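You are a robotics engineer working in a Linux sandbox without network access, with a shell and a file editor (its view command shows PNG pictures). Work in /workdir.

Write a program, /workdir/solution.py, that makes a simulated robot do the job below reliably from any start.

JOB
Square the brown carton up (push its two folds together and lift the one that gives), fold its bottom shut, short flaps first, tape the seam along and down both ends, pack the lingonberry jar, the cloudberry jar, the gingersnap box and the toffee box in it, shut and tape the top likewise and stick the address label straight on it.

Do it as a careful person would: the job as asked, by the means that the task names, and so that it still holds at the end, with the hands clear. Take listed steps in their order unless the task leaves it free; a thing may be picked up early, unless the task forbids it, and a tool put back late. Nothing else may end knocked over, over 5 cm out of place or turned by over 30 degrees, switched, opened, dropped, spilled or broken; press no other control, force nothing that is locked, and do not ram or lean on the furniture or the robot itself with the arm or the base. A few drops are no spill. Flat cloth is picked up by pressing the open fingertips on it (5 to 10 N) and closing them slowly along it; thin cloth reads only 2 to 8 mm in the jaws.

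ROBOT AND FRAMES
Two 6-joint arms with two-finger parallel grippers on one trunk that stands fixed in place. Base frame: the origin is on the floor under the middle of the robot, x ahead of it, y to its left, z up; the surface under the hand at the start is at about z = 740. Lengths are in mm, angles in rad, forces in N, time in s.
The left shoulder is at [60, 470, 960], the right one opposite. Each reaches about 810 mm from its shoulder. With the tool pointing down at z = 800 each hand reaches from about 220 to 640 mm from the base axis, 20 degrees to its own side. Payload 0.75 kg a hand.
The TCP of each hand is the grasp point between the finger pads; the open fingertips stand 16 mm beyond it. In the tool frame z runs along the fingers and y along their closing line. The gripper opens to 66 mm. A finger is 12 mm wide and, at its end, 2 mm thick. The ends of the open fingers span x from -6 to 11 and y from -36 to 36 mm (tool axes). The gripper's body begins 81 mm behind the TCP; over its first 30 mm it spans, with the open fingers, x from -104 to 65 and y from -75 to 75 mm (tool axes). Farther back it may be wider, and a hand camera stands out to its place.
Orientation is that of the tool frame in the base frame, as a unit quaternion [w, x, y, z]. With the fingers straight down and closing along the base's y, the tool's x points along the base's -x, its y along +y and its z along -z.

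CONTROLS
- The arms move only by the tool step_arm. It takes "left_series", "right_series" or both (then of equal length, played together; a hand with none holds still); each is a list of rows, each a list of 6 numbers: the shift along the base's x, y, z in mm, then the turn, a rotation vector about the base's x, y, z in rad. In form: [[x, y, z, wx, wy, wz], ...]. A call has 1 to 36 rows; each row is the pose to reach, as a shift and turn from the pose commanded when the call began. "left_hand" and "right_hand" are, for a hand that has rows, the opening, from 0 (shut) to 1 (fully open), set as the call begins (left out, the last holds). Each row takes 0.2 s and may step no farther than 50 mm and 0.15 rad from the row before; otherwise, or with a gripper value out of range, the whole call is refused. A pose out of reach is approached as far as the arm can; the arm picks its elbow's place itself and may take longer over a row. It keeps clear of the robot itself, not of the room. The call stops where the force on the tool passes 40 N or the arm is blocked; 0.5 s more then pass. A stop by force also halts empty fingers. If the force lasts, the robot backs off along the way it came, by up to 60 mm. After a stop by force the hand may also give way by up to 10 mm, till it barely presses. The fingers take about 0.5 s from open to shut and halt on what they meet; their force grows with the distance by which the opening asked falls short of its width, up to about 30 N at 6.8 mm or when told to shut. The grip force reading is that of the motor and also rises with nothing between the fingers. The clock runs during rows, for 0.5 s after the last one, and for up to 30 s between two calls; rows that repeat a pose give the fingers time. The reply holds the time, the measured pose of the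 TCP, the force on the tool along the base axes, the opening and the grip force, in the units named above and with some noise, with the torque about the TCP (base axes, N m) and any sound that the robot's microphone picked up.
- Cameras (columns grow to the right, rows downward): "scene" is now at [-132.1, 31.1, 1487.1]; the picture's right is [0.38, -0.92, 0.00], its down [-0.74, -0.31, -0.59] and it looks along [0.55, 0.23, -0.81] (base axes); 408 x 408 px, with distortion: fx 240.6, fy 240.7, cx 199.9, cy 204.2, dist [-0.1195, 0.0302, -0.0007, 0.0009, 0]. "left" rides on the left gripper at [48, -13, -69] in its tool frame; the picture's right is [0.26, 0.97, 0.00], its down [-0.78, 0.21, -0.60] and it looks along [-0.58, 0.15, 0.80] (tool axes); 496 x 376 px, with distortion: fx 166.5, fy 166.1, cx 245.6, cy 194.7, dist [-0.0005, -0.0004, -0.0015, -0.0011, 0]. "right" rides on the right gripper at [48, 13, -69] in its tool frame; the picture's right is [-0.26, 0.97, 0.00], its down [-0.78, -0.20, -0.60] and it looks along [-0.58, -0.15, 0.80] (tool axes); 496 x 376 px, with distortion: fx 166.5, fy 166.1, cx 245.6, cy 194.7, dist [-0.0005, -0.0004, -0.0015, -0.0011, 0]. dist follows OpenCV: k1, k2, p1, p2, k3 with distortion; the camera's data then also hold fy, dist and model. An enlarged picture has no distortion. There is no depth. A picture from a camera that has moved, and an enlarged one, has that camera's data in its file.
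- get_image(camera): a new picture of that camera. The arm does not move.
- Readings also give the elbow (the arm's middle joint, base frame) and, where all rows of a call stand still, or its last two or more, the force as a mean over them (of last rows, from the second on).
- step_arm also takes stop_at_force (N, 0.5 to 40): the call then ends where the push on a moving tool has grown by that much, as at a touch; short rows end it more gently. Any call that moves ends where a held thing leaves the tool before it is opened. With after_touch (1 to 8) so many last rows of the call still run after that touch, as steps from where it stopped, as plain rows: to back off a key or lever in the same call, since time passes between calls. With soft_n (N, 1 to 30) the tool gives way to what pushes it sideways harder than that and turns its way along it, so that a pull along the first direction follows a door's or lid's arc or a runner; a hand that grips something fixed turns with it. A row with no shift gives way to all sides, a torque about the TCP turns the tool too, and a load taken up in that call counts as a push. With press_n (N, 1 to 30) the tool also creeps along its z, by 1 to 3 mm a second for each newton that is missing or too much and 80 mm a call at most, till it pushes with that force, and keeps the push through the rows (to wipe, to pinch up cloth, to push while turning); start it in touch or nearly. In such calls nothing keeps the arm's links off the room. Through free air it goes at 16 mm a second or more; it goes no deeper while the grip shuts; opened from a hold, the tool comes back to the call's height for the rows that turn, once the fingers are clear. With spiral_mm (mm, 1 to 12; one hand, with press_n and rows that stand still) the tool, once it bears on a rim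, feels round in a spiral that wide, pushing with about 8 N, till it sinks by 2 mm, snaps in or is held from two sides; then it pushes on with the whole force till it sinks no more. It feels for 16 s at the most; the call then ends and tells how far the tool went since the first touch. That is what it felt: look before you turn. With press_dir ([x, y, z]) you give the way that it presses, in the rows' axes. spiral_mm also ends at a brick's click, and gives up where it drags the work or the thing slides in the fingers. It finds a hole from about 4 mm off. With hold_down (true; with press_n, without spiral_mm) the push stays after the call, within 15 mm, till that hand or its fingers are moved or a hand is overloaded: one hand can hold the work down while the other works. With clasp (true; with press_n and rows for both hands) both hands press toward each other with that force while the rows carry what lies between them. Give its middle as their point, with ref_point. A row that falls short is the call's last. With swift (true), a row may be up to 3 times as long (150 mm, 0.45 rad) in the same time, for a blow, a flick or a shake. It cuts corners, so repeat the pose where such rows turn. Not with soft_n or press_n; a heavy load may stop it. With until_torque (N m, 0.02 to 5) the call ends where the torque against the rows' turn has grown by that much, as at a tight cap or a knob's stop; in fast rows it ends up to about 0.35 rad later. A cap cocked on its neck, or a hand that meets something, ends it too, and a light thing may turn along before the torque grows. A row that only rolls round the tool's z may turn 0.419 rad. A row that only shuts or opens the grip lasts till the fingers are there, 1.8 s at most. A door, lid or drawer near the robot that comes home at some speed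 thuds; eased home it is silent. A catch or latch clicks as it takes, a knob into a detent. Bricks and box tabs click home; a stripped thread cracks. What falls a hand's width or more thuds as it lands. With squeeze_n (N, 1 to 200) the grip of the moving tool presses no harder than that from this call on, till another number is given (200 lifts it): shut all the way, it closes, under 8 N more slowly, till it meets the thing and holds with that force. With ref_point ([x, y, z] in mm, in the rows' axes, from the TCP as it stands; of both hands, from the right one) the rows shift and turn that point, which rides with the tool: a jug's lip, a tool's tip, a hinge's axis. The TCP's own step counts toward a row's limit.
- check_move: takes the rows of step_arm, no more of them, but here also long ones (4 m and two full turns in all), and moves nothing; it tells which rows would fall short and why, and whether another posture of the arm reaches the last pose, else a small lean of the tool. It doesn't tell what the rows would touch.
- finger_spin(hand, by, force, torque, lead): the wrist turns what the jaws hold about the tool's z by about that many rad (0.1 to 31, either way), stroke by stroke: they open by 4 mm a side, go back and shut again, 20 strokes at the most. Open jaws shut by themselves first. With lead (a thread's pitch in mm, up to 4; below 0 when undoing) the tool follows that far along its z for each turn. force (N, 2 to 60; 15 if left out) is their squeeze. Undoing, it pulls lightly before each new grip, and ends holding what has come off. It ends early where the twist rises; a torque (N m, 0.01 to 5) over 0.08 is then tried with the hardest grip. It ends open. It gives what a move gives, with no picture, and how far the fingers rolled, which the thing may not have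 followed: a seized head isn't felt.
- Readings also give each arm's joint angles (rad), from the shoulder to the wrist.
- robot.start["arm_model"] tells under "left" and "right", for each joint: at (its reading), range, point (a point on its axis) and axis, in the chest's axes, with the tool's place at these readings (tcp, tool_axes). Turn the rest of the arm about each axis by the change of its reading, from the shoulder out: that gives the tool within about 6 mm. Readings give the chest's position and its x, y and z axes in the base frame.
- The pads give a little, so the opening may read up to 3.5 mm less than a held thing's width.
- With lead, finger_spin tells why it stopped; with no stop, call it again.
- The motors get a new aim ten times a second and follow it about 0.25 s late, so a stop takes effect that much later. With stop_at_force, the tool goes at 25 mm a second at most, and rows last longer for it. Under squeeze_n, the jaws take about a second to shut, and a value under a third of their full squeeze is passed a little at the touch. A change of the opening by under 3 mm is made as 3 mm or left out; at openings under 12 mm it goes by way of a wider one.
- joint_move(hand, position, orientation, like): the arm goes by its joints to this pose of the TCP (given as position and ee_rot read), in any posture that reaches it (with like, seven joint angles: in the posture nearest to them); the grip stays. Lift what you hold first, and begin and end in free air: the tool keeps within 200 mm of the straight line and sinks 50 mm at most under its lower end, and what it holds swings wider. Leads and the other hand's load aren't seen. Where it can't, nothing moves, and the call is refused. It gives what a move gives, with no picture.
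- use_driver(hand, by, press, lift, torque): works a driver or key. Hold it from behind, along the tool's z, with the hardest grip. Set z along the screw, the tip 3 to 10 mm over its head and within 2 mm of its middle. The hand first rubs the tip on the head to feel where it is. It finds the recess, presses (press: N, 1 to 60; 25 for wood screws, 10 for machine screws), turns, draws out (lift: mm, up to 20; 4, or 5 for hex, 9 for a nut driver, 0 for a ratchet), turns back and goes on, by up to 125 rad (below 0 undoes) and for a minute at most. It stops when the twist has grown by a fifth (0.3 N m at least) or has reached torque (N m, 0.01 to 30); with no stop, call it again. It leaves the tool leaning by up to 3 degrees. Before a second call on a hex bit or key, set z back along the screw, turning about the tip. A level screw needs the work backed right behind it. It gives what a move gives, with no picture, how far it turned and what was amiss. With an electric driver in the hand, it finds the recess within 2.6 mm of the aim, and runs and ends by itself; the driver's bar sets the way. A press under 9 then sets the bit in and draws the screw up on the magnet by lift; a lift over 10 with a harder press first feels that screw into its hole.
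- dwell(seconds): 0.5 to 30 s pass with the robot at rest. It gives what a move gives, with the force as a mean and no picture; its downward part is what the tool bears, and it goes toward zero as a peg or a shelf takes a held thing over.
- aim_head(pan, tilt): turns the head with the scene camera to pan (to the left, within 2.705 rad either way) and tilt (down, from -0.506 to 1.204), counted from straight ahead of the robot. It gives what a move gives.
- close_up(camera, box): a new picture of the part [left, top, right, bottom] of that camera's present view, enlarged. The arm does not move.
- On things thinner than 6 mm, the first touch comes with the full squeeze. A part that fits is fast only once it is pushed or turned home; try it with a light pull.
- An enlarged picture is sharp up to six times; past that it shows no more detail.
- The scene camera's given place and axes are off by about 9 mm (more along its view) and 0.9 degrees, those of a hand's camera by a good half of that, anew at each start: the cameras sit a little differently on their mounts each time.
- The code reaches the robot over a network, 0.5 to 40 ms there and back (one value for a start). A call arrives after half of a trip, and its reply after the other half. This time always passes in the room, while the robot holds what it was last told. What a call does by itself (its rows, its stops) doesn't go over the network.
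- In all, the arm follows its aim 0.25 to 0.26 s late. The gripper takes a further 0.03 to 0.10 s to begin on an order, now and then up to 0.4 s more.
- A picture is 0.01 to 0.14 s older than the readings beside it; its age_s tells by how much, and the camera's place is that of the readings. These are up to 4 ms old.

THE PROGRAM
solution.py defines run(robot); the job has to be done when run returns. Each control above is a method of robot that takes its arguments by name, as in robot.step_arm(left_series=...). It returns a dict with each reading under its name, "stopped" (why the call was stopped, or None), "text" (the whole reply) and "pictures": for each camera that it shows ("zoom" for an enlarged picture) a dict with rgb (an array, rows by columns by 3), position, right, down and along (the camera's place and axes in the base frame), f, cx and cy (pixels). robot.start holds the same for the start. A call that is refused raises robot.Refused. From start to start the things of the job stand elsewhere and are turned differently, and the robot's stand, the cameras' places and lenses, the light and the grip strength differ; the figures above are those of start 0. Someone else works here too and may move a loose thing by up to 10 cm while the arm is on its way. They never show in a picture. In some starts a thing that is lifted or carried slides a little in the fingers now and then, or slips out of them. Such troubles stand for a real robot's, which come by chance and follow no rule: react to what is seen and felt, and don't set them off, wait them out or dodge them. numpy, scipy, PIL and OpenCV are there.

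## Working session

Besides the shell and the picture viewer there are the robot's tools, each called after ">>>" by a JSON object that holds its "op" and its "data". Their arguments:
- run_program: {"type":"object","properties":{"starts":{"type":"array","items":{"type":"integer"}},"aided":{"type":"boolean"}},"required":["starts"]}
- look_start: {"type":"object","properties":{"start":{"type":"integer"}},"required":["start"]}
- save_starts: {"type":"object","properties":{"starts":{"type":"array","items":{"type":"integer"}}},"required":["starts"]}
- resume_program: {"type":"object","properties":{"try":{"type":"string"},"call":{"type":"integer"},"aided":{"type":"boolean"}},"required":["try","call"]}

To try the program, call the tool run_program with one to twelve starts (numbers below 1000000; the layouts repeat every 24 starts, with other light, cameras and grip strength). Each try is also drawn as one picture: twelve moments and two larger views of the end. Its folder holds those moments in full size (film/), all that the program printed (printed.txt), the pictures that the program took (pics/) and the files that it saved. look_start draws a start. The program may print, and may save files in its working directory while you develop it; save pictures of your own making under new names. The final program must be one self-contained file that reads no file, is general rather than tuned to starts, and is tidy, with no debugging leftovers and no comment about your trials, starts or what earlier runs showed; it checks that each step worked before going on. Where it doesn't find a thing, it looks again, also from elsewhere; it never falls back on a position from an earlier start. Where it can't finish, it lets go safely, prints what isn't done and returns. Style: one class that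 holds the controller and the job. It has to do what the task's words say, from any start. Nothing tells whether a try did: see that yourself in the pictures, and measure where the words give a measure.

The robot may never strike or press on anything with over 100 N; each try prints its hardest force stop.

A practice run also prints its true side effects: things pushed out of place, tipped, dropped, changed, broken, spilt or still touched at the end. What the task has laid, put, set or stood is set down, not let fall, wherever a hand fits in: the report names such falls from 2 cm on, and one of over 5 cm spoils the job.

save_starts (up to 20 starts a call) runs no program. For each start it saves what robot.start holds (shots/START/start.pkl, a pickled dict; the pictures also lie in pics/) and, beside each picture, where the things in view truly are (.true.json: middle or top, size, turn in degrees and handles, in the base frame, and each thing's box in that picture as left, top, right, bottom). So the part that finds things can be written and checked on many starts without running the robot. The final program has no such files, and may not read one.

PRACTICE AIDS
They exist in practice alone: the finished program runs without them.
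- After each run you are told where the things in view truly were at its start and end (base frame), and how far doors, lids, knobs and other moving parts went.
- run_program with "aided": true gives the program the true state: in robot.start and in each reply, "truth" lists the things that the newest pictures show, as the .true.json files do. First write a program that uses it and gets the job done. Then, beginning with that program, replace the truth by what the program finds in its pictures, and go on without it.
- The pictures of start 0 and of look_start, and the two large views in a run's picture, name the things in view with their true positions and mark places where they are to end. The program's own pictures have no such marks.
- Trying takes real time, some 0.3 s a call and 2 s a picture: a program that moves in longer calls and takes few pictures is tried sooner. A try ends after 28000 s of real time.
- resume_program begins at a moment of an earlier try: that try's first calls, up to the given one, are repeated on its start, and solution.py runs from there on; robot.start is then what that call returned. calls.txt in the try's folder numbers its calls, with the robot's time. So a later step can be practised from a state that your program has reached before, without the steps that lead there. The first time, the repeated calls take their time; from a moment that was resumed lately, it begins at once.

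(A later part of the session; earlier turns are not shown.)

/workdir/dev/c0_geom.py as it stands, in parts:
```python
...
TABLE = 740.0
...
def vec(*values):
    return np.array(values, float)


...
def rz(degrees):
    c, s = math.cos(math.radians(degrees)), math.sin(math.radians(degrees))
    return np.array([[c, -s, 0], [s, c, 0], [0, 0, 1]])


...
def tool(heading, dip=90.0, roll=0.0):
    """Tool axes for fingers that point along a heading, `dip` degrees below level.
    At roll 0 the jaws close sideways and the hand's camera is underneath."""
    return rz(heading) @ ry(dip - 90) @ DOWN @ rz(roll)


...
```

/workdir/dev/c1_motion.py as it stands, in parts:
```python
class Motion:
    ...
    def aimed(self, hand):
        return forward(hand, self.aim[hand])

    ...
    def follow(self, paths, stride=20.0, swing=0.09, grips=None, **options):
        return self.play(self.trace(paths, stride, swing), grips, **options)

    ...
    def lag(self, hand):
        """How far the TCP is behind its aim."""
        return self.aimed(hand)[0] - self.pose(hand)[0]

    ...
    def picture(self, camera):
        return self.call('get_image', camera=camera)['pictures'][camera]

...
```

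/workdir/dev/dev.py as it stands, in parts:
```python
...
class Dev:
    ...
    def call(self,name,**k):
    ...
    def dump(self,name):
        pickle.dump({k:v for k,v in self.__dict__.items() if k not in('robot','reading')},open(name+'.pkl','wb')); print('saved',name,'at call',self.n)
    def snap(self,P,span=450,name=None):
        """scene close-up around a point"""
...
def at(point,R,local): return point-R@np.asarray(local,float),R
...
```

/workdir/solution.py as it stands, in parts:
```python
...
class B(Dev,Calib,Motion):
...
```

```bash
cd /workdir/dev; cat c2_cal.py dev.py mk.py mont.py e11.py e12.py
```

```text
class Calib:
    MAP_ORIGIN, MAP_STEP, MAP_SIZE = vec(900, 720, TABLE), 1.5, (1040, 480)

    # ----------------------------------------------------------- calibration

    def table_map(self, view):
        return resample(view, self.MAP_ORIGIN, vec(0, -self.MAP_STEP, 0), vec(-self.MAP_STEP, 0, 0), self.MAP_SIZE)

    def map_points(self, pixels):
        return self.MAP_ORIGIN - self.MAP_STEP * np.column_stack([pixels[:, 1], pixels[:, 0], 0 * pixels[:, 0]])

    @staticmethod
    def grain(image):
        """The wood's pattern without the shading, and where there is wood."""
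        f = image.astype(np.float32) + 4
        wood = (f[..., 0] > 1.08 * f[..., 1]) & (f[..., 1] > 1.05 * f[..., 2]) & (f[..., 0] > 35)
        wood = cv2.erode(wood.astype(np.uint8), np.ones((5, 5), np.uint8)).astype(np.float32)
        level = np.log(f[..., 1] + f[..., 2]) * wood
        fine, coarse = (cv2.GaussianBlur(level, (0, 0), s) / (cv2.GaussianBlur(wood, (0, 0), s) + 1e-4) for s in (1, 6))
        return np.clip(fine - coarse, -0.1, 0.1) * wood, wood

    def match_grain(self, reference, view, search):
        """Pixels of a hand's picture, and the points of the table's map that they show."""
        pattern, wood = self.grain(self.table_map(view))
        half, pairs = 14, []
        edge = half + search
        for v in range(edge, self.MAP_SIZE[1] - edge, 12):
            for u in range(edge, self.MAP_SIZE[0] - edge, 12):
                patch = np.s_[v - half:v + half + 1, u - half:u + half + 1]
                away = self.MAP_ORIGIN - self.MAP_STEP * vec(v, u, 0) - view['position']
                if math.hypot(away[0], away[1]) > -1.8 * away[2] or wood[patch].mean() < 0.95:
                    continue
                score = cv2.matchTemplate(reference[v - edge:v + edge + 1, u - edge:u + edge + 1], pattern[patch],
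                                          cv2.TM_CCOEFF_NORMED)
                _, best, _, (i, j) = cv2.minMaxLoc(score)
                if best < 0.55 or not (0 < i < 2 * search and 0 < j < 2 * search):
                    continue
                bend_u, bend_v = 2 * best - score[j, i - 1] - score[j, i + 1], 2 * best - score[j - 1, i] - score[j + 1, i]
                if min(bend_u, bend_v) > 0.01:
                    pairs.append((u, v, u + i - search + (score[j, i + 1] - score[j, i - 1]) / (2 * bend_u),
                                  v + j - search + (score[j + 1, i] - score[j - 1, i]) / (2 * bend_v)))
        return np.array(pairs, float).reshape(-1, 4)

    def register(self, reference, view, search):
        """Tie a hand's picture to the table's map: pixels and map points, or None."""
        x = np.zeros(6)
        for reach in (search, 8, 4):
            current = displaced(view, view['position'] + x[:3], turn(x[3:]))
            pairs = self.match_grain(reference, current, reach)
            if len(pairs) < 12:
                return None
            pixels, points = project(current, self.map_points(pairs[:, :2])), self.map_points(pairs[:, 2:])
            good = np.ones(len(pairs), bool)
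            if reach == search:
                good = cv2.estimateAffine2D(pairs[:, :2].copy(), pairs[:, 2:].copy(), ransacReprojThreshold=3)[1][:, 0] > 0

            def misses(x, keep):
                return project(displaced(view, view['position'] + x[:3], turn(x[3:])), points[keep]) - pixels[keep]

            x = least_squares(lambda x: np.r_[misses(x, good).ravel(), x[:3] / 30, x[3:] / 0.1], x, loss='cauchy',
                              f_scale=0.6, x_scale=[1, 1, 1, 0.004, 0.004, 0.004]).x
        good = np.linalg.norm(misses(x, slice(None)), axis=1) < 1.0
        if good.sum() < max(14, 0.5 * len(good)):
            return None
        keep = np.flatnonzero(good)[np.linspace(0, good.sum() - 1, min(30, good.sum())).astype(int)]
        return pixels[keep], points[keep]

    def adjust(self, overview, ties):
        """Fit the joints' and the cameras' errors to all the ties between the hands' pictures and the overview."""
        spread = np.r_[6, 6, 14, [0.011] * 3, *[np.r_[0.02, 0.015, 0.015, [0.04] * 3, 4, 4, 6, [0.007] * 3]] * 2]

        def misses(x):
            scene = self.corrected('scene', overview, mount=x[:6])
            out = [x / spread]
            for hand, picture, q, pixels, scene_pixels in ties:
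                own = x[6:18] if hand == 'left' else x[18:]
                view = self.corrected(hand, picture, q, own[:6], own[6:])
                out.append((project(view, on_level(scene, scene_pixels, TABLE)) - pixels).ravel() / 3)
            return np.concatenate(out)

        first = np.r_[self.mount_error['scene'], *[np.r_[self.joint_error[h], self.mount_error[h]] for h in HANDS]]
        fit = least_squares(misses, first, loss='soft_l1', f_scale=0.5, x_scale=spread)
        self.mount_error['scene'] = fit.x[:6]
        for hand, own in zip(HANDS, (fit.x[6:18], fit.x[18:])):
            self.aim[hand] = self.aim[hand] + own[:6] - self.joint_error[hand]
            self.joint_error[hand], self.mount_error[hand] = own[:6], own[6:]
        return 3 * np.median(np.abs(fit.fun[len(spread):]))

    def park(self, *hands):
        self.swing_to({h: (vec(300, 520 if h == 'left' else -520, 1090), DOWN) for h in hands})

    def calibrate(self):
        """The hands' cameras and the head's camera look at the same wood from several postures."""
        self.park(*HANDS)
        self.call('aim_head', pan=0.0, tilt=0.85)
        overview = self.picture('scene')
        self.tiles = []
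        mosaic = np.zeros(self.MAP_SIZE[::-1] + (3,), np.uint8)
        for y in (380, -30, -440):
            u, v = project(overview, vec(470, y, TABLE))[0]
            u = np.clip(u, 63, overview['rgb'].shape[1] - 63)
            self.tiles.append(self.enlarged('scene', (u - 62, v - 62, u + 62, v + 62)))
            part = self.table_map(self.tiles[-1])
            seen = cv2.erode(part.max(axis=2), np.ones((5, 5), np.uint8)) > 0
            mosaic[seen] = part[seen]
        reference, _ = self.grain(mosaic)
        ties = []
        postures = ((420, 440, 960, 0, 85, 0), (430, 330, 940, 50, 60, 10), (400, 400, 930, 30, 70, 95),
                    (330, 190, 940, 85, 65, 60), (400, 170, 930, 65, 50, -20), (470, 300, 920, 20, 55, -85),
                    (500, 450, 900, -20, 65, -60), (380, 330, 910, 80, 95, 0), (420, 260, 930, 95, 35, 100))
        for x, y, z, heading, dip, roll in postures:
            self.swing_to({h: (vec(x, s * y, z), tool(-s * heading, dip, s * roll)) for h, s in zip(HANDS, (1, -1))})
            for hand in HANDS:
                picture = self.picture(hand)
                known = any(t[0] == hand for t in ties)
                guess = self.corrected(hand, picture)
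                drift = self.corrected('scene', overview)
                centre = np.r_[guess['position'][:2], TABLE]
                offset = on_level(overview, project(drift, centre), TABLE)[0] - centre
                guess['position'] = guess['position'] + offset
                found = self.register(reference, guess, 20 if known else 40)
                print(hand, None if found is None else len(found[0]))
                if found is not None:
                    ties.append((hand, picture, self.read_joints(hand), found[0], project(overview, found[1])))
            if ties:
                miss = self.adjust(overview, ties)
        self.ties, self.overview = ties, overview
        print('miss', miss)
        if min(sum(t[0] == h for t in ties) for h in HANDS) < 4 or miss > 2.0:
            raise Failed('the hands could not be calibrated on the table')

import pickle, time, json, os
np.set_printoptions(precision=1, suppress=True, linewidth=170)
class Dev:
    n=0
    def call(self,name,**k):
        self.n+=1
        r=super().call(name,**k)
        if not hasattr(self,'truth'): self.truth={}
        self.take_truth(r)
        if r.get('stopped'): print('STOP',self.n,r['stopped'])
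        for l in r['text'].split('\n'):
            if not l.startswith(('time_s','left_','right_','chest','head pan','left joints','right joints','picture','truth','taken','stops so far','stopped in')) and 'times; it has' not in l and l.strip() and name!='check_move': print('  >>',self.n,l[:200])
        return r
    def take_truth(self,r):
        if r.get('truth'):
            self.fresh=set()
            for t in r['truth']:
                k=t['name'].replace('brown carton ','').replace('brown ',''); self.truth[k]=t; self.fresh.add(k)
    def show(self,*hs,tag=''):
        for h in hs:
            p,R=self.pose(h)
            print(self.n,tag,h[0],'p',p,'lag',self.lag(h),'rot',np.degrees(turn_of(self.aimed(h)[1]@R.T)),'F',np.round(self.reading[h+'_ft_force']),'w',self.width(h),self.reading[h+'_gripper_force'])
    def cs(self,tag=''):
        ab=lambda k:''.join(w[:2] if i==0 else w[0].upper() for i,w in enumerate(k.split()))
        c=self.truth.get('carton') if 'carton' in self.fresh else None
        print(self.n,tag,'%.0fs'%self.reading['time_s'],c and (c['centre'],c['yaw'],c['tilt']),' '.join('%s=%d'%(ab(k),t['now']) for k,t in sorted(self.truth.items()) if 'now' in t and k in self.fresh))
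    def dump(self,name):
        pickle.dump({k:v for k,v in self.__dict__.items() if k not in('robot','reading')},open(name+'.pkl','wb')); print('saved',name,'at call',self.n)
    def snap(self,P,span=450,name=None):
        """scene close-up around a point"""
        if getattr(self,'head',None)!=tuple(self.reading['head pan, tilt']) or not hasattr(self,'ov'):
            self.ov=self.picture('scene'); self.head=tuple(self.reading['head pan, tilt'])
        v=self.corrected('scene',self.ov); u=project(v,P)[0]; r=span/2*v['f']/np.linalg.norm(P-v['position'])
        u=np.clip(u,r+1,407-r)
        z=self.corrected('scene',self.enlarged('scene',(u[0]-r,u[1]-r,u[0]+r,u[1]+r)))
        if name: cv2.imwrite('s%03d_%s.png'%(self.n,name),z['rgb'][...,::-1])
        return z

tcp=lambda tip,R:(tip-16*R[:,2],R)
def gun(roller,travel,theta,dip=0,pinch=vec(-38,-18,-7)):
    t=rz(travel)[:,0]; c,s=math.cos(math.radians(theta)),math.sin(math.radians(theta))
    x=-c*UP-s*t; y=-c*t+s*UP; G=np.column_stack([x,y,np.cross(x,y)])
    return roller+G@(pinch-vec(141.5,-50.5,0)), G@ry(-dip)@DOWN
def gun_truth(b):
    g=b.truth['blue tape gun']
    if not g['handles']: return vec(0,0,0),np.eye(3)
    C=vec(*g['centre']); d=unit(vec(*g['handles'][0])-C); y=b.pose('right')[1][:,1]
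    z=unit(np.cross(-d,y)); G=np.column_stack([-d,np.cross(z,-d),z])@rz(-math.degrees(math.atan2(18,94)))
    return C+G@vec(141.5,-50.5,0),G
def gun_show(b,tag=''):
    r,G=gun_truth(b); p,R=b.pose('right')
    print('    roller',r,'in hand',R.T@(r-p),'twist',np.degrees(turn_of(R.T@G@DOWN)),'qlag',(b.aim['right']-b.joints('right'))*1000,[ (k,v) for k,v in b.truth.items() if 'tape' in k and 'gun' not in k])
def at(point,R,local): return point-R@np.asarray(local,float),R
def cframe(b):
    c=b.truth['carton']; O=vec(*c['centre'][:2],TABLE); Rc=rz(c['yaw']); return (lambda x,y,z:O+Rc@vec(x,y,z)),c['yaw']
#!/usr/bin/env python3
"""mk.py exp.py [state.pkl]: builds ../solution.py for an experiment"""
import sys,glob,base64,zlib,re,py_compile
src=''.join(open(f).read() for f in sorted(glob.glob('/workdir/dev/c[0-9]*.py')))
classes=[c for c in re.findall(r'^class (\w+):',src,re.M)]
src+='\n'+open('/workdir/dev/dev.py').read()
src+='\nclass B(Dev,%s):\n    def __init__(self,robot):\n        self.truth={}; self.fresh=set(); self.init_motion(robot)\n        if STATE:\n            st=pickle.load(open(STATE,"rb")); self.__dict__.update(st)\n            if "aim" not in st: [(self.restart(h),self.resync(h)) for h in HANDS]\n        self.take_truth(robot.start)\n'%','.join(classes[::-1])
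src+='import base64,zlib\nSTATE=%r\n'%(__import__('os').path.abspath(sys.argv[2]) if len(sys.argv)>2 else None)
src+=open(sys.argv[1]).read()
open('/workdir/solution.py','w').write(src); py_compile.compile('/workdir/solution.py',doraise=True)
import sys,glob
from PIL import Image, ImageDraw
# usage: mont.py run cols size ids...
run=sorted(glob.glob('/workdir/runs/*'))[-1] if sys.argv[1]=='L' else glob.glob('/workdir/runs/%s_*'%sys.argv[1].zfill(3))[0] if '/' not in sys.argv[1] else sys.argv[1]
cols=int(sys.argv[2]); size=int(sys.argv[3])
fs=[]
for a in sys.argv[4:]:
    if a=='all': fs+=[f for f in sorted(glob.glob(run+'/pics/*.png')) if '/000_' not in f]
    elif a=='film': fs+=sorted(glob.glob(run+'/film/*.png'))
    elif '-' in a and '*' not in a:
        lo,hi=map(int,a.split('-')); fs+=[f for f in sorted(glob.glob(run+'/pics/*.png')) if lo<=int(f.split('/')[-1].split('_')[0])<=hi]
    elif a.isdigit(): fs+=sorted(glob.glob(run+'/pics/%03d_*.png'%int(a)))
    else: fs+=sorted(glob.glob(run+'/'+a))
ims=[Image.open(f).convert('RGB') for f in fs]
ims=[i.resize((size,int(i.height*size/i.width)),Image.LANCZOS) for i in ims]
rows=(len(ims)+cols-1)//cols
hs=[max(i.height for i in ims[r*cols:(r+1)*cols]) for r in range(rows)]
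W=Image.new('RGB',(size*min(cols,len(ims)),sum(hs)))
for k,(i,f) in enumerate(zip(ims,fs)):
    ImageDraw.Draw(i).text((3,3),f.split('/')[-1][:-4],fill=(0,255,0))
    W.paste(i,(size*(k%cols),sum(hs[:k//cols])))
W.save('/workdir/pics/m.png'); print(W.size,len(ims))
def run(robot):
    b=B(robot); b.picture('scene'); W,yaw=cframe(b)
    cs=lambda t:(math.cos(math.radians(t)),math.sin(math.radians(t)))
    L=lambda x,z,dl:at(W(x-17*cs(dl)[1],0,z),tool(yaw,dl),(11,0,16))
    Rr=lambda x,z:at(W(x,0,z),tool(yaw+180,55),(-6,0,16))
    C=lambda t,i:Rr(100+140*cs(t)[0]-i,4+140*cs(t)[1])
    def ang(tag):
        b.picture('scene'); print(b.n,tag,'t',b.truth['left wall']['now'],b.truth['carton']['tilt'],'lag',b.lag('left'),b.lag('right'))
    b.swing_to({'left':L(-112,100,62),'right':Rr(252,100)},{'left':66,'right':66})
    b.follow({'left':[L(-110,12,62)],'right':[Rr(250,20)]})
    b.follow({'left':[L(-110,0,62),L(-97,0,62)],'right':[Rr(248,9),Rr(243,9)]},stride=6); b.show(*HANDS)
    b.follow({'right':[C(2,5),C(10,6)]},stride=3)
    for i in (18,22,26,30,34):
        ok=b.follow({'right':[C(10,i)]},stride=3,rest=2); ang(i)
        if b.truth['left wall']['now']>5 or not ok: break
    T=np.linspace(15,80,16)
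    b.follow({'right':[C(t,np.interp(t,[10,35,60],[i,7,2])) for t in T],'left':[L(-97-np.interp(t,[45,88],[0,5]),1,np.interp(t,[30,80],[62,35])) for t in T]},stride=12); ang('80')
    b.dump('t80')
    def back(t): 
        b.follow({'right':[C(u,2) for u in np.arange(t,20,-8)]+[C(20,-10)]},stride=15); ang('rel')
    def up(t):
        u0=b.truth['left wall']['now']
        b.follow({'right':[C(u0,-15)]+[C(u,3) for u in np.linspace(u0,t,10)]},stride=12); ang('up')
    def rel(): b.follow({'right':[(b.aimed('right')[0]+rz(yaw)@vec(150,0,0),b.aimed('right')[1])]},stride=15); ang('rel')
    rel(); up(80); rel(); up(80); b.call('dwell',seconds=20); ang('held'); rel()
    up(92); b.snap(W(0,0,50),520,'t92'); rel()
    up(105); b.snap(W(0,0,50),520,'t105'); rel(); b.snap(W(0,0,50),520,'rel')
    b.dump('rel')
def run(robot):
    b=B(robot); O=vec(395,-168,TABLE); yaw=-88; W=lambda x,y,z:O+rz(yaw)@vec(x,y,z)
    cs=lambda t:(math.cos(math.radians(t)),math.sin(math.radians(t)))
    Rr=lambda x,z:at(W(x,0,z),tool(yaw+180,55),(-6,0,16))
    C=lambda t,i:Rr(100+140*cs(t)[0]-i,4+140*cs(t)[1])
    def ang(tag):
        b.picture('scene'); print(b.n,tag,'t',b.truth['left wall']['now'],b.truth['carton']['tilt'],'lag',b.lag('left'),b.lag('right'),np.round(b.reading['right_ft_force']))
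    for t in (88,94,100,106,112):
        ok=b.follow({'right':[C(t,3)]},stride=6); ang(t)
        if not ok: break
    b.snap(W(0,0,50),520,'t105')
    for u in np.arange(t-10,10,-10):
        b.follow({'right':[C(u,2)]},stride=8); ang(u)
    b.snap(W(0,0,50),520,'rel')
```

```bash
cd /workdir; ls pics start0/pics shots/8 shots/8/pics; python3 -c "
import json
d=json.load(open('shots/8/pics/000_scene.true.json'))
for t in (d if isinstance(d,list) else d.get('things',d)): print(t)
"; cat runs/022_start8/printed.txt | tail -30
```

```text
pics:
m.png
mos.png

shots/8:
pics
start.pkl

shots/8/pics:
000_left.json
000_left.png
000_left.true.json
000_right.json
000_right.png
000_right.true.json
000_scene.json
000_scene.png
000_scene.true.json

start0/pics:
000_left.json
000_left.png
000_right.json
000_right.png
000_scene.json
000_scene.png
{'name': 'brown carton', 'centre': [442.0, -133.0, 742.0], 'size': [200.0, 101.0, 4.0], 'yaw': -89.0, 'tilt': 0, 'foot_top_z': [740.0, 743.0]}
{'name': 'lingonberry jar', 'centre': [321.0, 153.0, 781.0], 'size': [52.0, 52.0, 66.0], 'yaw': 87.0, 'tilt': 0, 'foot_top_z': [748.0, 814.0], 'box': [166, 207, 180, 226]}
{'name': 'brown carton inside', 'top': [398.0, -134.0, 813.0], 'size': [188.0, 128.0], 'yaw': -89.0}
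{'name': 'cloudberry jar', 'centre': [327.0, 263.0, 781.0], 'size': [52.0, 52.0, 66.0], 'yaw': 87.0, 'tilt': 0, 'foot_top_z': [748.0, 814.0], 'box': [138, 203, 153, 222]}
{'name': 'gingersnap box', 'centre': [408.0, 148.0, 768.0], 'size': [85.0, 50.0, 40.0], 'yaw': 87.0, 'tilt': 0, 'foot_top_z': [748.0, 788.0], 'box': [166, 191, 190, 210]}
{'name': 'toffee box', 'centre': [414.0, 258.0, 765.0], 'size': [70.0, 45.0, 35.0], 'yaw': 87.0, 'tilt': 0, 'foot_top_z': [748.0, 783.0], 'box': [141, 190, 162, 205]}
{'name': 'address label', 'centre': [518.0, 76.0, 815.0], 'size': [76.0, 114.0, 0.0], 'yaw': -84.0, 'tilt': 0, 'foot_top_z': [814.0, 816.0], 'box': [189, 164, 208, 185]}
{'name': 'preserve board', 'centre': [366.0, 206.0, 744.0], 'size': [220.0, 170.0, 8.0], 'yaw': 87.0, 'tilt': 0, 'foot_top_z': [740.0, 748.0], 'box': [130, 191, 193, 234]}
{'name': 'label feeder', 'centre': [544.0, 79.0, 777.0], 'size': [120.0, 118.0, 75.0], 'yaw': -84.0, 'tilt': 0, 'foot_top_z': [740.0, 815.0], 'box': [184, 160, 213, 190]}
{'name': 'brown carton left bottom flap', 'centre': [360.0, -105.0, 748.0], 'handles': [[333.0, -127.0, 749.0]], 'moves': 'turns', 'axis': [0.02, -1.0, 0.03], 'pivot': [395.0, -104.0, 748.0], 'now': 0.0, 'shut_open': [90.0, 0.0], 'box': [223, 210, 258, 227]}
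{'name': 'brown carton front bottom flap', 'centre': [356.0, -135.0, 742.0], 'handles': [[328.0, -103.0, 742.0]], 'moves': 'turns', 'axis': [-0.02, 1.0, 0.0], 'pivot': [392.0, -134.0, 742.0], 'now': 0.0, 'shut_open': [90.0, 0.0], 'box': [223, 213, 273, 230]}
{'name': 'brown carton back bottom flap', 'centre': [359.0, -275.0, 751.0], 'handles': [[332.0, -308.0, 751.0]], 'moves': 'turns', 'axis': [0.02, -1.0, 0.0], 'pivot': [394.0, -274.0, 751.0], 'now': 0.0, 'shut_open': [90.0, 0.0], 'box': [258, 212, 309, 232]}
{'name': 'brown carton left wall', 'centre': [442.0, -103.0, 748.0], 'moves': 'turns', 'axis': [-1.0, -0.02, 0.0], 'pivot': [443.0, -173.0, 749.0], 'now': 2.0, 'shut_open': [90.0, 0.0], 'box': [222, 192, 257, 212]}
{'name': 'brown carton back wall', 'centre': [445.0, -273.0, 751.0], 'moves': 'turns', 'axis': [-1.0, -0.02, 0.0], 'pivot': [447.0, -373.0, 749.0], 'now': 178.0, 'shut_open': [90.0, 0.0], 'box': [256, 193, 307, 216]}
{'name': 'brown carton left top flap', 'centre': [524.0, -102.0, 748.0], 'handles': [[552.0, -101.0, 748.0]], 'moves': 'turns', 'axis': [-0.02, 1.0, -0.03], 'pivot': [489.0, -102.0, 748.0], 'now': 0.0, 'shut_open': [90.0, 0.0], 'box': [224, 180, 255, 193]}
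{'name': 'brown carton front top flap', 'centre': [529.0, -132.0, 742.0], 'handles': [[556.0, -131.0, 742.0]], 'moves': 'turns', 'axis': [0.02, -1.0, 0.0], 'pivot': [493.0, -132.0, 742.0], 'now': 0.0, 'shut_open': [90.0, 0.0]}
20 88 t 87.6 2 lag [-4.8 -3.   0.8] [-2.   1.2 -4.9] [-12.  -7.   7.]
22 94 t 94.6 2 lag [-4.9 -2.9  0.7] [-2.1 -0.5 -5.1] [-10.  -5.  10.]
24 100 t 101.4 2 lag [-5.1 -2.8  0.5] [-1.6 -2.2 -5.7] [-10.  -4.   8.]
26 106 t 107.7 3 lag [-5.1 -2.8  0.5] [-1.1 -2.6 -5.9] [-10.  -3.   9.]
28 112 t 114.5 2 lag [-4.7 -2.7  0.3] [-1.3 -1.8 -4.9] [-10.  -4.   9.]
31 102 t 103.2 0 lag [-4.7 -2.7  0.3] [-0.6  0.7  3.2] [13.  4. -6.]
33 92 t 92.1 0 lag [-5.8 -3.4  0.3] [-0.5  0.9  3.1] [12.  3. -3.]
35 82 t 81.4 0 lag [-5.8 -3.4  0.3] [-0.2  0.4  3.2] [12.  2. -4.]
37 72 t 71.4 0 lag [-5.8 -3.4  0.3] [-1.1  0.6  0.9] [3. 2. 4.]
39 62 t 61.2 0 lag [-5.8 -3.4  0.3] [-0.4  0.3  1.2] [2. 1. 4.]
41 52 t 56.6 0 lag [-5.8 -3.4  0.3] [-0.1  0.8  1.2] [2. 1. 3.]
43 42 t 56.6 0 lag [-5.4 -3.2  0.1] [-0.4  0.4  1.1] [3. 1. 5.]
45 32 t 56.6 0 lag [-5.4 -3.2  0.1] [ 1.3 -0.4  1.9] [-3.  1.  4.]
47 22 t 56.6 0 lag [-5.4 -3.2  0.1] [ 1.2 -0.7  1.1] [-9.  3.  4.]
49 12 t 56.6 0 lag [-5.4 -3.2  0.1] [ 0.1 -0.1  0.7] [-9.  2.  4.]
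```

View /workdir/start0/pics/000_scene.png

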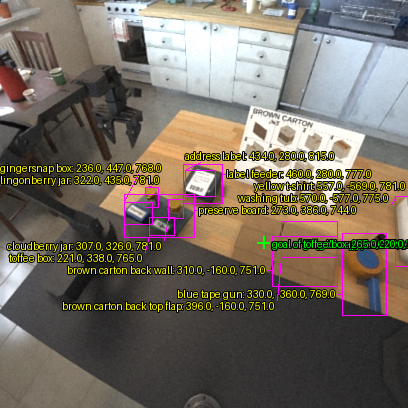

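```bash
cd /workdir; ls runs; ls runs/001*/pics runs/002*/pics | head -60; ls runs/022_start8 runs/021_start8; cat dev/lay.py
```

```text
002_start1
004_start0
005_start14
006_start14
007_start20
007_start8
008_start8
008_start9
009_start8
010_start8
011_start8
012_start8
013_start8
014_start8
015_start8
016_start8
017_start8
018_start8
019_start8
020_start8
021_start8
022_start8
runs/002_start1/pics:
000_left.json
000_left.png
000_right.json
000_right.png
000_scene.json
000_scene.png
runs/021_start8:
calls.txt
film
film.png
pics
printed.txt
rel.pkl
s033_t92.png
s038_t105.png
s041_rel.png
solution.py
t80.pkl

runs/022_start8:
calls.txt
film
film.png
pics
printed.txt
s029_t105.png
s050_rel.png
solution.py
import json,numpy as np,cv2,math,pickle
from c0_geom import *
def things(i):
    th={}
    for c in('scene','left','right'):
        for t in json.load(open(f'/workdir/shots/{i}/pics/000_{c}.true.json'))['things']: th[t['name']]=t
    return th
if __name__=='__main__':
    ims=[]
    for i in range(24):
        th=things(i); im=np.full((250,420,3),255,np.uint8)
        px=lambda p:(int(190-p[1]/4),int(245-p[0]/3.6))
        px=lambda p:(int(180-p[1]/3.8),int(245-p[0]/3.8))
        def rect(c,yaw,x0,x1,y0,y1,col):
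            cv2.polylines(im,[np.array([px(vec(*c)+rz(yaw)@vec(x,y,0)) for x,y in((x0,y0),(x1,y0),(x1,y1),(x0,y1))])],True,col,1,cv2.LINE_AA)
        s=''
        for k,t in th.items():
            if k=='brown carton': rect(t['centre'],t['yaw'],-100,240,-120,120,(0,80,160))
            elif k=='blue tape gun':
                rect(t['centre'],t['yaw'],-153,-14,-29,-7,(255,0,0)); cv2.circle(im,px(vec(*t['centre'])+rz(t['yaw'])@vec(40,8,0)),14,(0,140,255)); rect(t['centre'],t['yaw'],90,153,-62,-20,(255,0,0))
            elif 'carton' in k or 'shirt' in k or 'size' not in t or 'centre' not in t: continue
            else: a,b=t['size'][:2]; rect(t['centre'],t['yaw'],-a/2,a/2,-b/2,b/2,(0,0,0))
            if k in('brown carton','blue tape gun','label feeder','preserve board','parcel leaflet'): s+=' %s(%d,%d,%d)'%(k.split()[-1][:4],*t['centre'][:2],t['yaw'])
        for y in(470,-470): cv2.circle(im,px((60,y)),4,(0,0,255),-1); cv2.circle(im,px((60,y)),int(600/3.8),(200,200,255))
        cv2.putText(im,str(i),(5,20),0,.7,(0,120,0),2); cv2.rectangle(im,(0,0),(419,249),(0,0,0)); ims.append(im); print(i,s)
    cv2.imwrite('/workdir/pics/m.png',np.vstack([np.hstack(ims[r*4:r*4+4]) for r in range(6)]))ls: cannot access 'runs/001*/pics': No such file or directory
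```

```bash
cd /workdir; ls runs/004_start0 runs/004_start0/pics | head -50; cat dev/e1.py; python3 dev/mont.py 22 2 600 's0*.png'
```

```text
runs/004_start0:
calls.txt
film
film.png
pics
printed.txt
solution.py

runs/004_start0/pics:
000_left.json
000_left.png
000_right.json
000_right.png
000_scene.json
000_scene.png
001_zoom.json
001_zoom.png
002_zoom.json
002_zoom.png
003_zoom.json
003_zoom.png
004_zoom.json
004_zoom.png
006_scene.json
006_scene.png
007_zoom.json
007_zoom.png
008_zoom.json
008_zoom.png
def zoom_at(b,cam,pic,P,size):
    u=project(pic,P)[0]; H,W=pic['rgb'].shape[:2]
    w=size; h=size*H/W
    l=min(max(u[0]-w/2,0),W-w); t=min(max(u[1]-h/2,0),H-h)
    return b.zoom(cam,[l,t,l+w,t+h])
def run(robot):
    b=Base(robot)
    b.path({'left':[(A(300,400,1050),DOWN)],'right':[(A(300,-520,1080),DOWN)]})
    b.call('aim_head',pan=-0.5,tilt=0.95)
    s=b.pic('scene')
    g=b.truth['blue tape gun']; c=A(*g['centre']); Rg=rz(D(g['yaw']))
    nose=c+Rg@A(135,-20,0)
    zoom_at(b,'scene',s,nose,50)
    for off,R in [(A(30,0,90),DOWN),(A(0,-30,70),rz(D(90))@DOWN),(A(0,20,70),rz(D(-90))@DOWN),(A(0,0,80),rz(D(150))@DOWN)]:
        b.move('right',nose+Rg@off,Rg@R,hold=2); b.show('right')
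        p=b.pic('right')
        zoom_at(b,'right',p,nose,130)
    b.move('right',A(350,-200,1000),DOWN)
    b.call('aim_head',pan=0,tilt=0.8)
    b.move('right',A(250,-100,1100),frame([0,1,0],x=[0,0,-1]),g=0)
    s=b.pic('scene')
    zoom_at(b,'scene',s,A(250,-160,1100),130)
    b.move('right',A(250,-100,1100),frame([0,1,0],x=[-0.75,0,-0.66]),g=0)
    zoom_at(b,'scene',s,A(250,-160,1100),130)
    b.move('right',A(250,-100,1100),frame([0,1,0],x=[0.75,0,-0.66]),g=0)
    zoom_at(b,'scene',s,A(250,-160,1100),130)
    b.move('right',A(250,-100,1100),frame([0,1,0],x=[0.75,0,-0.66]),g=1,hold=3)
    zoom_at(b,'scene',s,A(250,-160,1100),130)
(1200, 600) 2
```

View /workdir/pics/m.png

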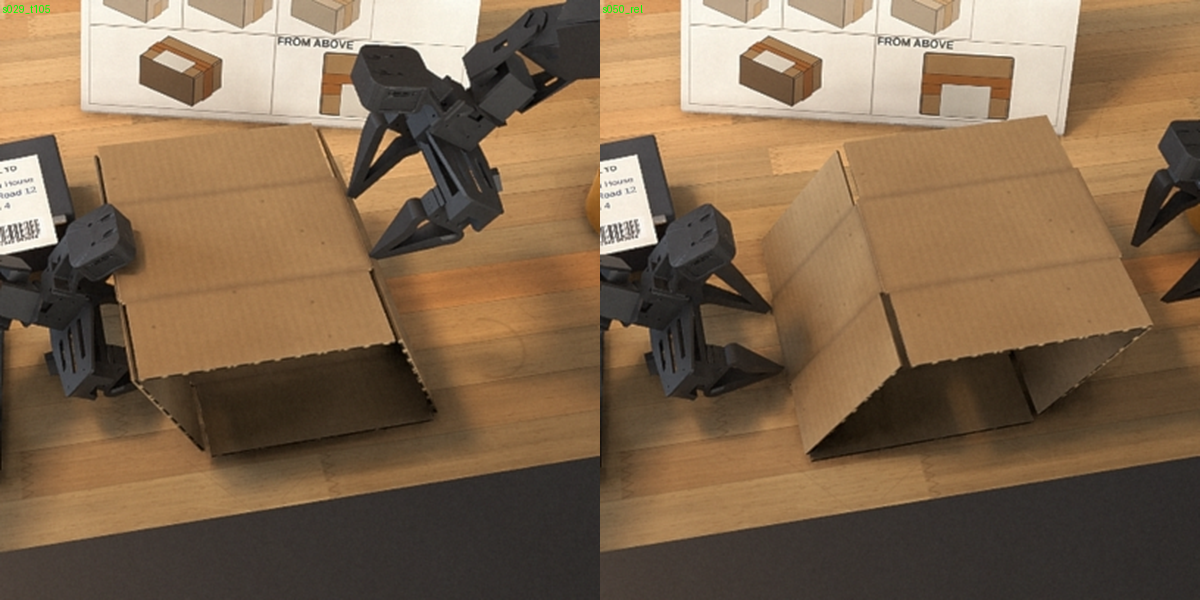

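```bash
cd /workdir; python3 dev/mont.py 4 2 700 1-4
```

```text
(1400, 1400) 4
```

View /workdir/pics/m.png

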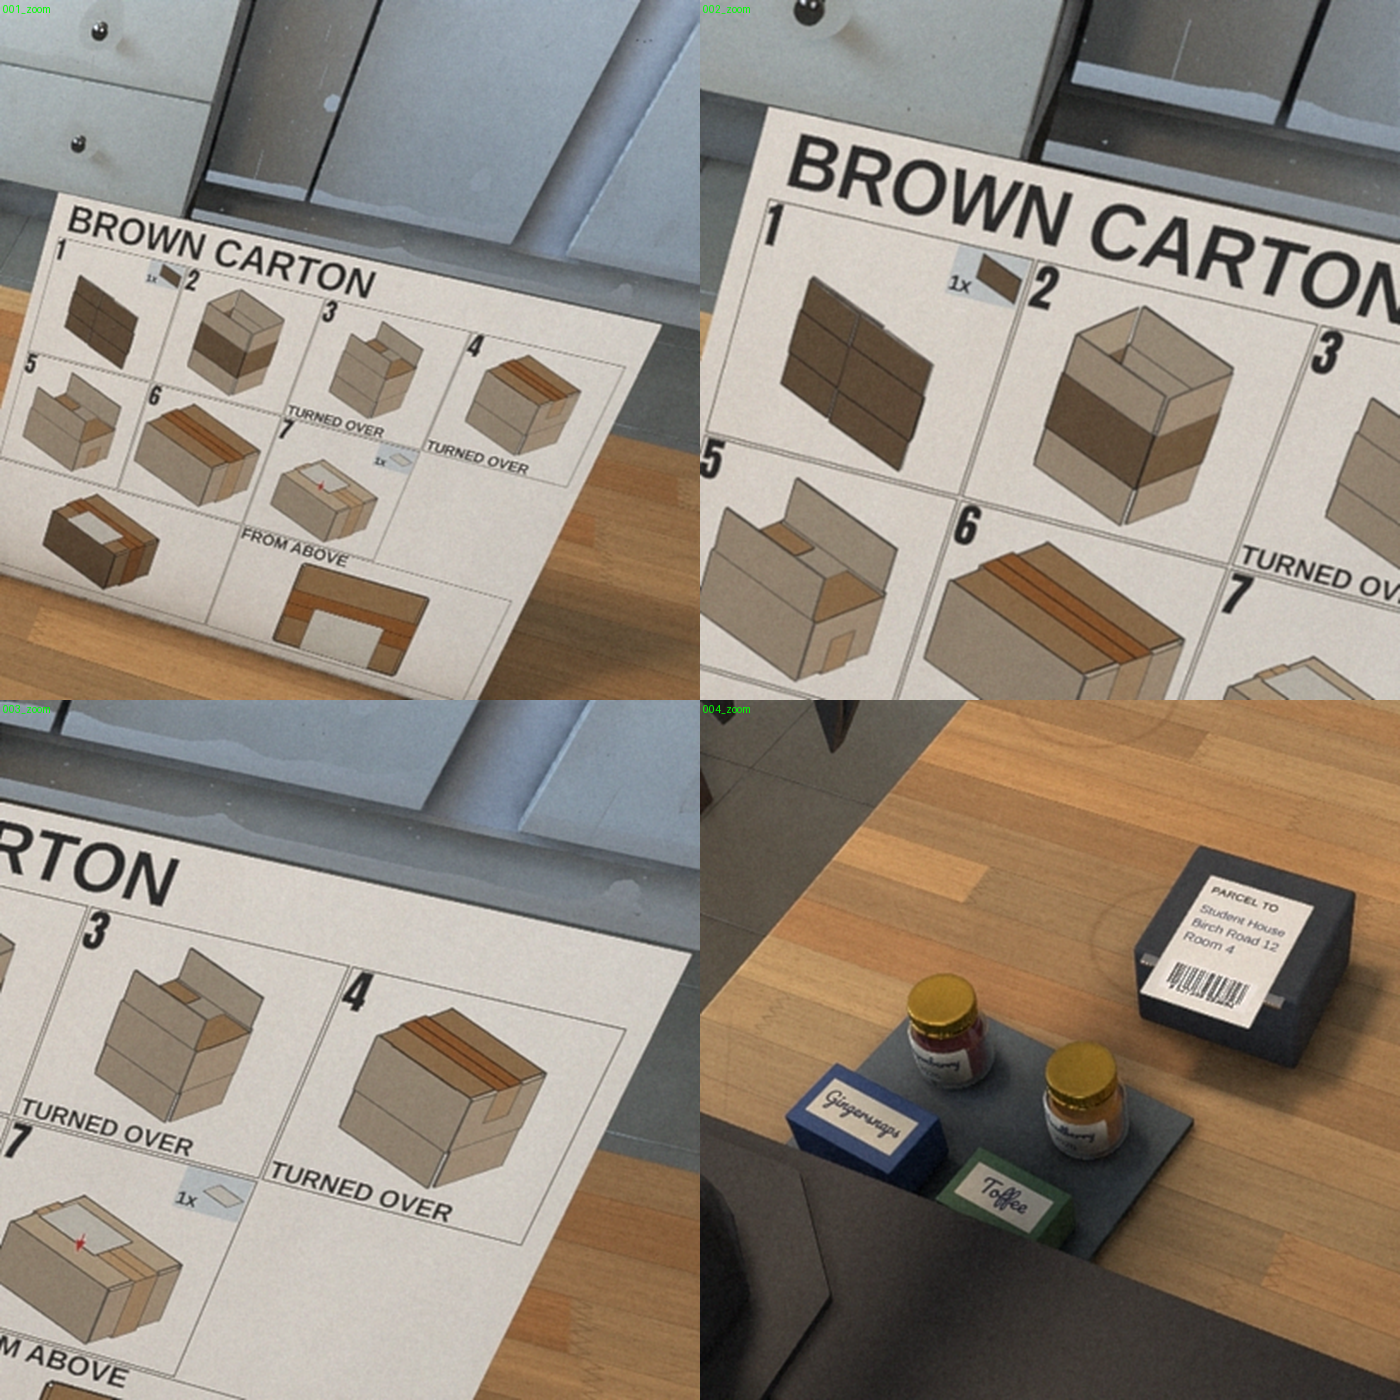

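```bash
cd /workdir/dev; python3 lay.py
```

```text
0  cart(310,-20,-90) gun(330,-360,5) boar(273,386,-98) feed(460,280,-90)
1  cart(383,-115,-77) feed(532,216,-88) boar(336,253,110)
2  cart(416,-94,-120) boar(339,227,-94) feed(533,149,-106)
3  cart(407,-109,-109) boar(345,166,-89) feed(544,108,-86)
4  cart(468,2,-96) feed(532,255,-78) boar(343,313,-86)
5  cart(440,-160,-99) boar(390,273,-86) feed(560,130,-90)
6  cart(388,-152,-80) boar(340,136,-87)
7  cart(352,-208,-103) boar(314,81,-94)
8  cart(442,-133,-89) boar(366,206,87) feed(544,79,-84)
9  cart(360,-170,-90) boar(333,135,88)
10  cart(390,-224,-64) boar(306,93,-93) feed(484,93,-87)
11  cart(335,-137,-113) feed(452,139,-93) boar(271,134,-89)
12  cart(307,-50,-79) boar(280,388,83)
13  cart(348,-205,-83) boar(342,57,94) feed(530,107,-87)
14  cart(413,-78,-80) boar(364,239,-87) feed(553,262,-111)
15  cart(337,-141,-82) boar(353,151,-84)
16  cart(347,-225,-119) boar(286,55,-89) feed(499,21,-78)
17  cart(320,-175,-73) boar(286,139,-87) feed(470,100,-115)
18  cart(403,-3,-100) boar(330,292,-89)
19  cart(380,26,-79) boar(278,304,-88)
20  cart(438,-160,-75) boar(389,137,-93) feed(563,180,-87)
21  boar(435,114,-97) feed(618,40,-81)
22  cart(380,-128,-105) boar(309,171,-76) feed(543,111,-119)
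23  cart(467,-70,-73) boar(337,289,-89) feed(522,193,-103)
```

View /workdir/pics/m.png

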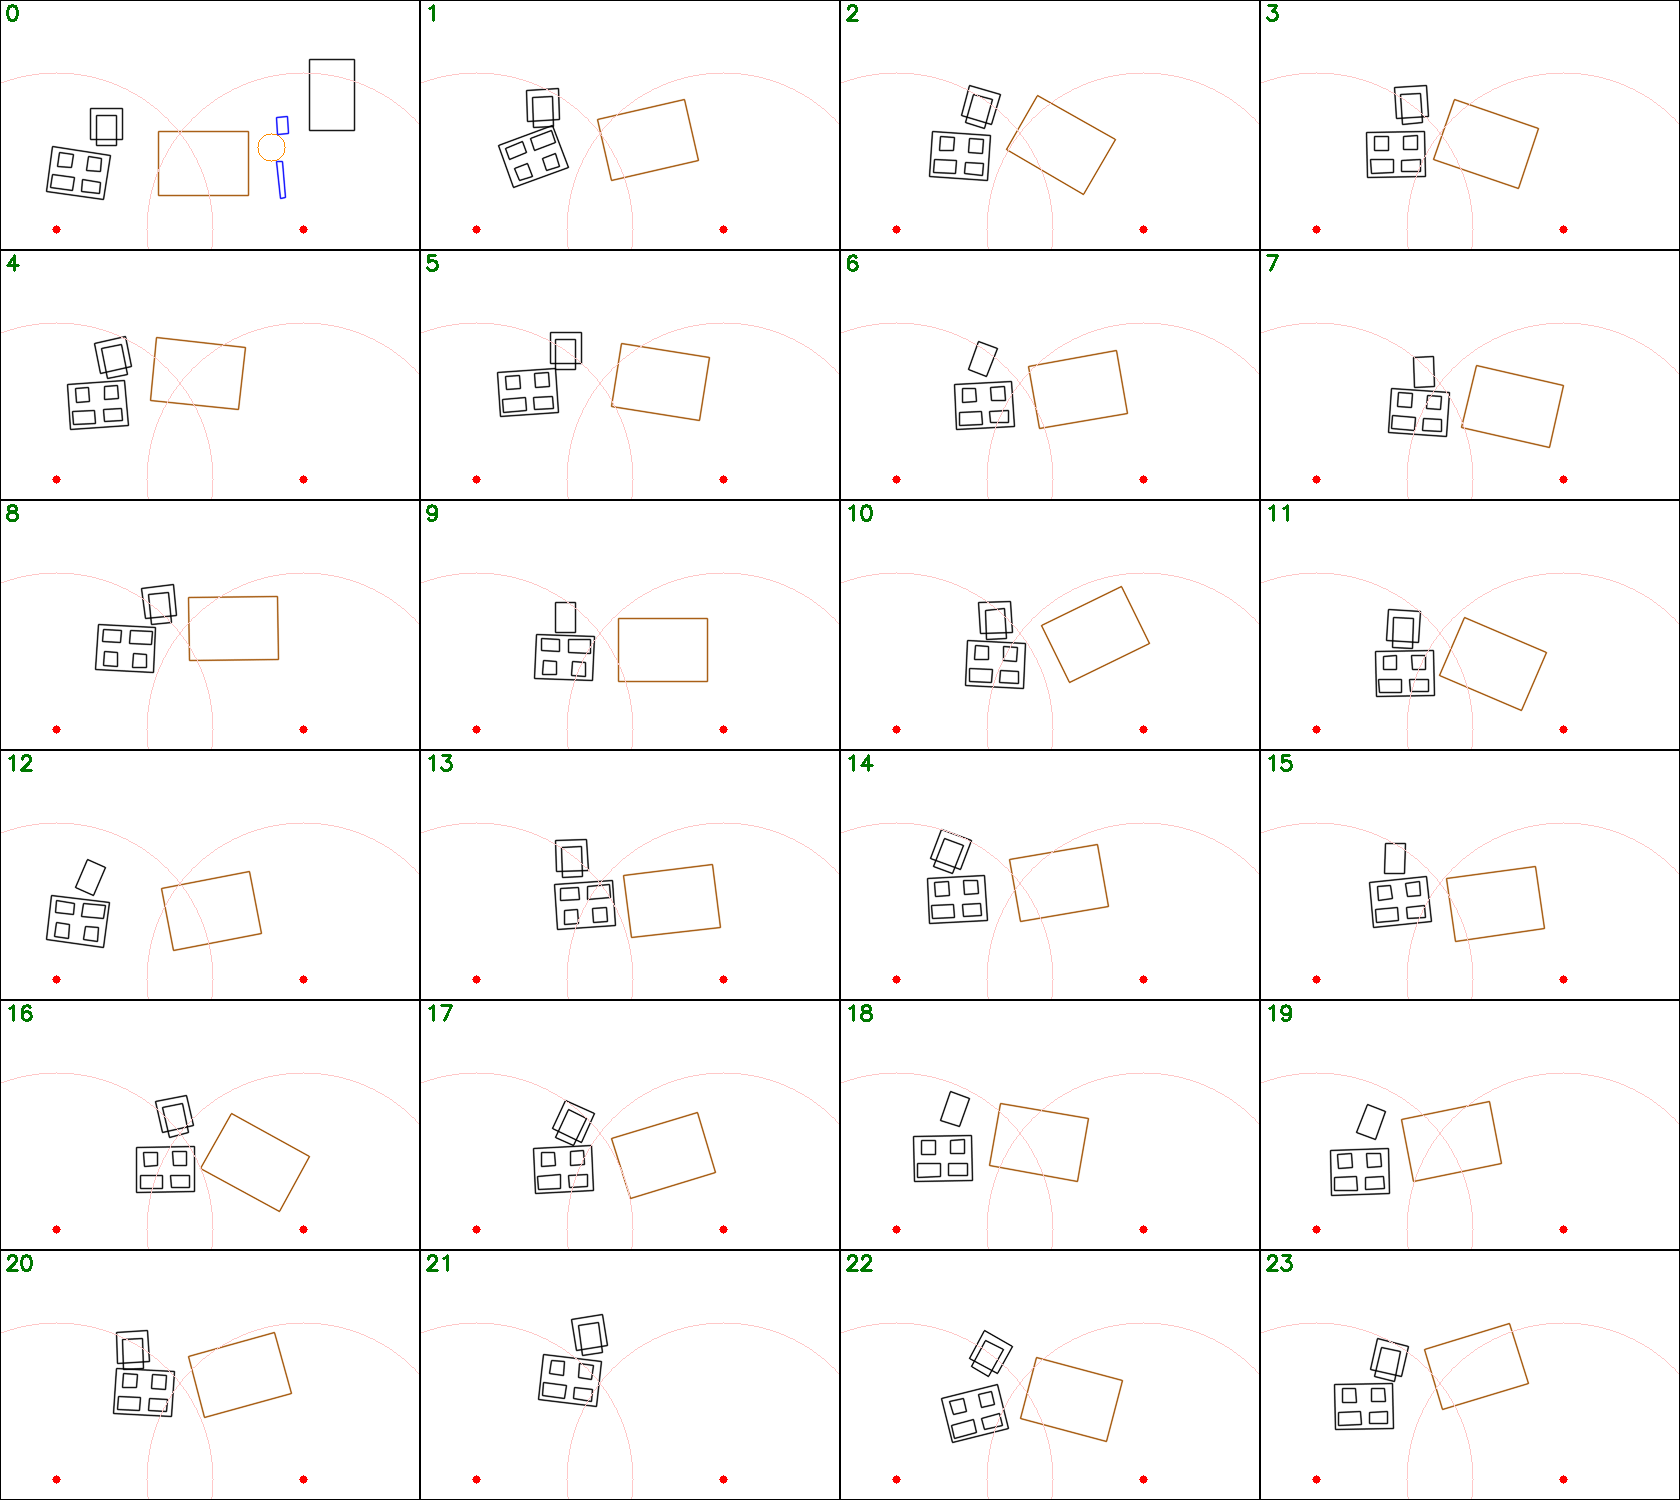

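```bash
cd /workdir/dev; cat > e13.py <<'E'
def run(robot):
    b=B(robot); O=vec(395,-168,TABLE); yaw=-88; W=lambda x,y,z:O+rz(yaw)@vec(x,y,z)
    cs=lambda t:vec(math.cos(math.radians(t)),0,math.sin(math.radians(t)))
    def P(t,al,s2,dl,dr,i=3):
        Bp=vec(100,0,4); u=cs(t-al); n=cs(t-al+90)
        l=Bp+200*cs(180-al)+11*u+(3.5-i)*n; r=Bp+s2*u-(3.5-i-3)*n
        return at(W(*l),tool(yaw,dl),(-6,0,16)),at(W(*r),tool(yaw+180,dr),(-6,0,16))
    def go(L,**k):
        return b.follow({'left':[x[0] for x in L],'right':[x[1] for x in L]},**k)
    def ang(tag):
        b.picture('scene'); print(b.n,tag,'t',b.truth['left wall']['now'],b.truth['carton']['tilt'],'lag',b.lag('left'),b.lag('right'))
    def Q(t): return P(t,np.interp(t,[100,150],[0,32]),np.interp(t,[80,100],[140,128]),np.interp(t,[105,150],[35,15]),50)
    for t in (90,100,110,120,130,140,148):
        ok=go([Q(t-5),Q(t)],stride=6); ang(t)
        if t in(120,148): b.snap(W(0,0,90),560,'t%d'%t)
        if not ok: break
    for u in np.arange(t-10,70,-10):
        go([Q(u)],stride=8); ang(u)
    b.follow({'left':[(b.aimed('left')[0]+vec(0,25,30),b.aimed('left')[1])],'right':[(b.aimed('right')[0]+vec(0,-40,20),b.aimed('right')[1])]}); ang('rel')
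    b.snap(W(0,0,50),520,'rel'); b.call('dwell',seconds=30); ang('later'); b.dump('sq')
E
python3 mk.py e13.py t80.pkl
```

```text
(no output)
```

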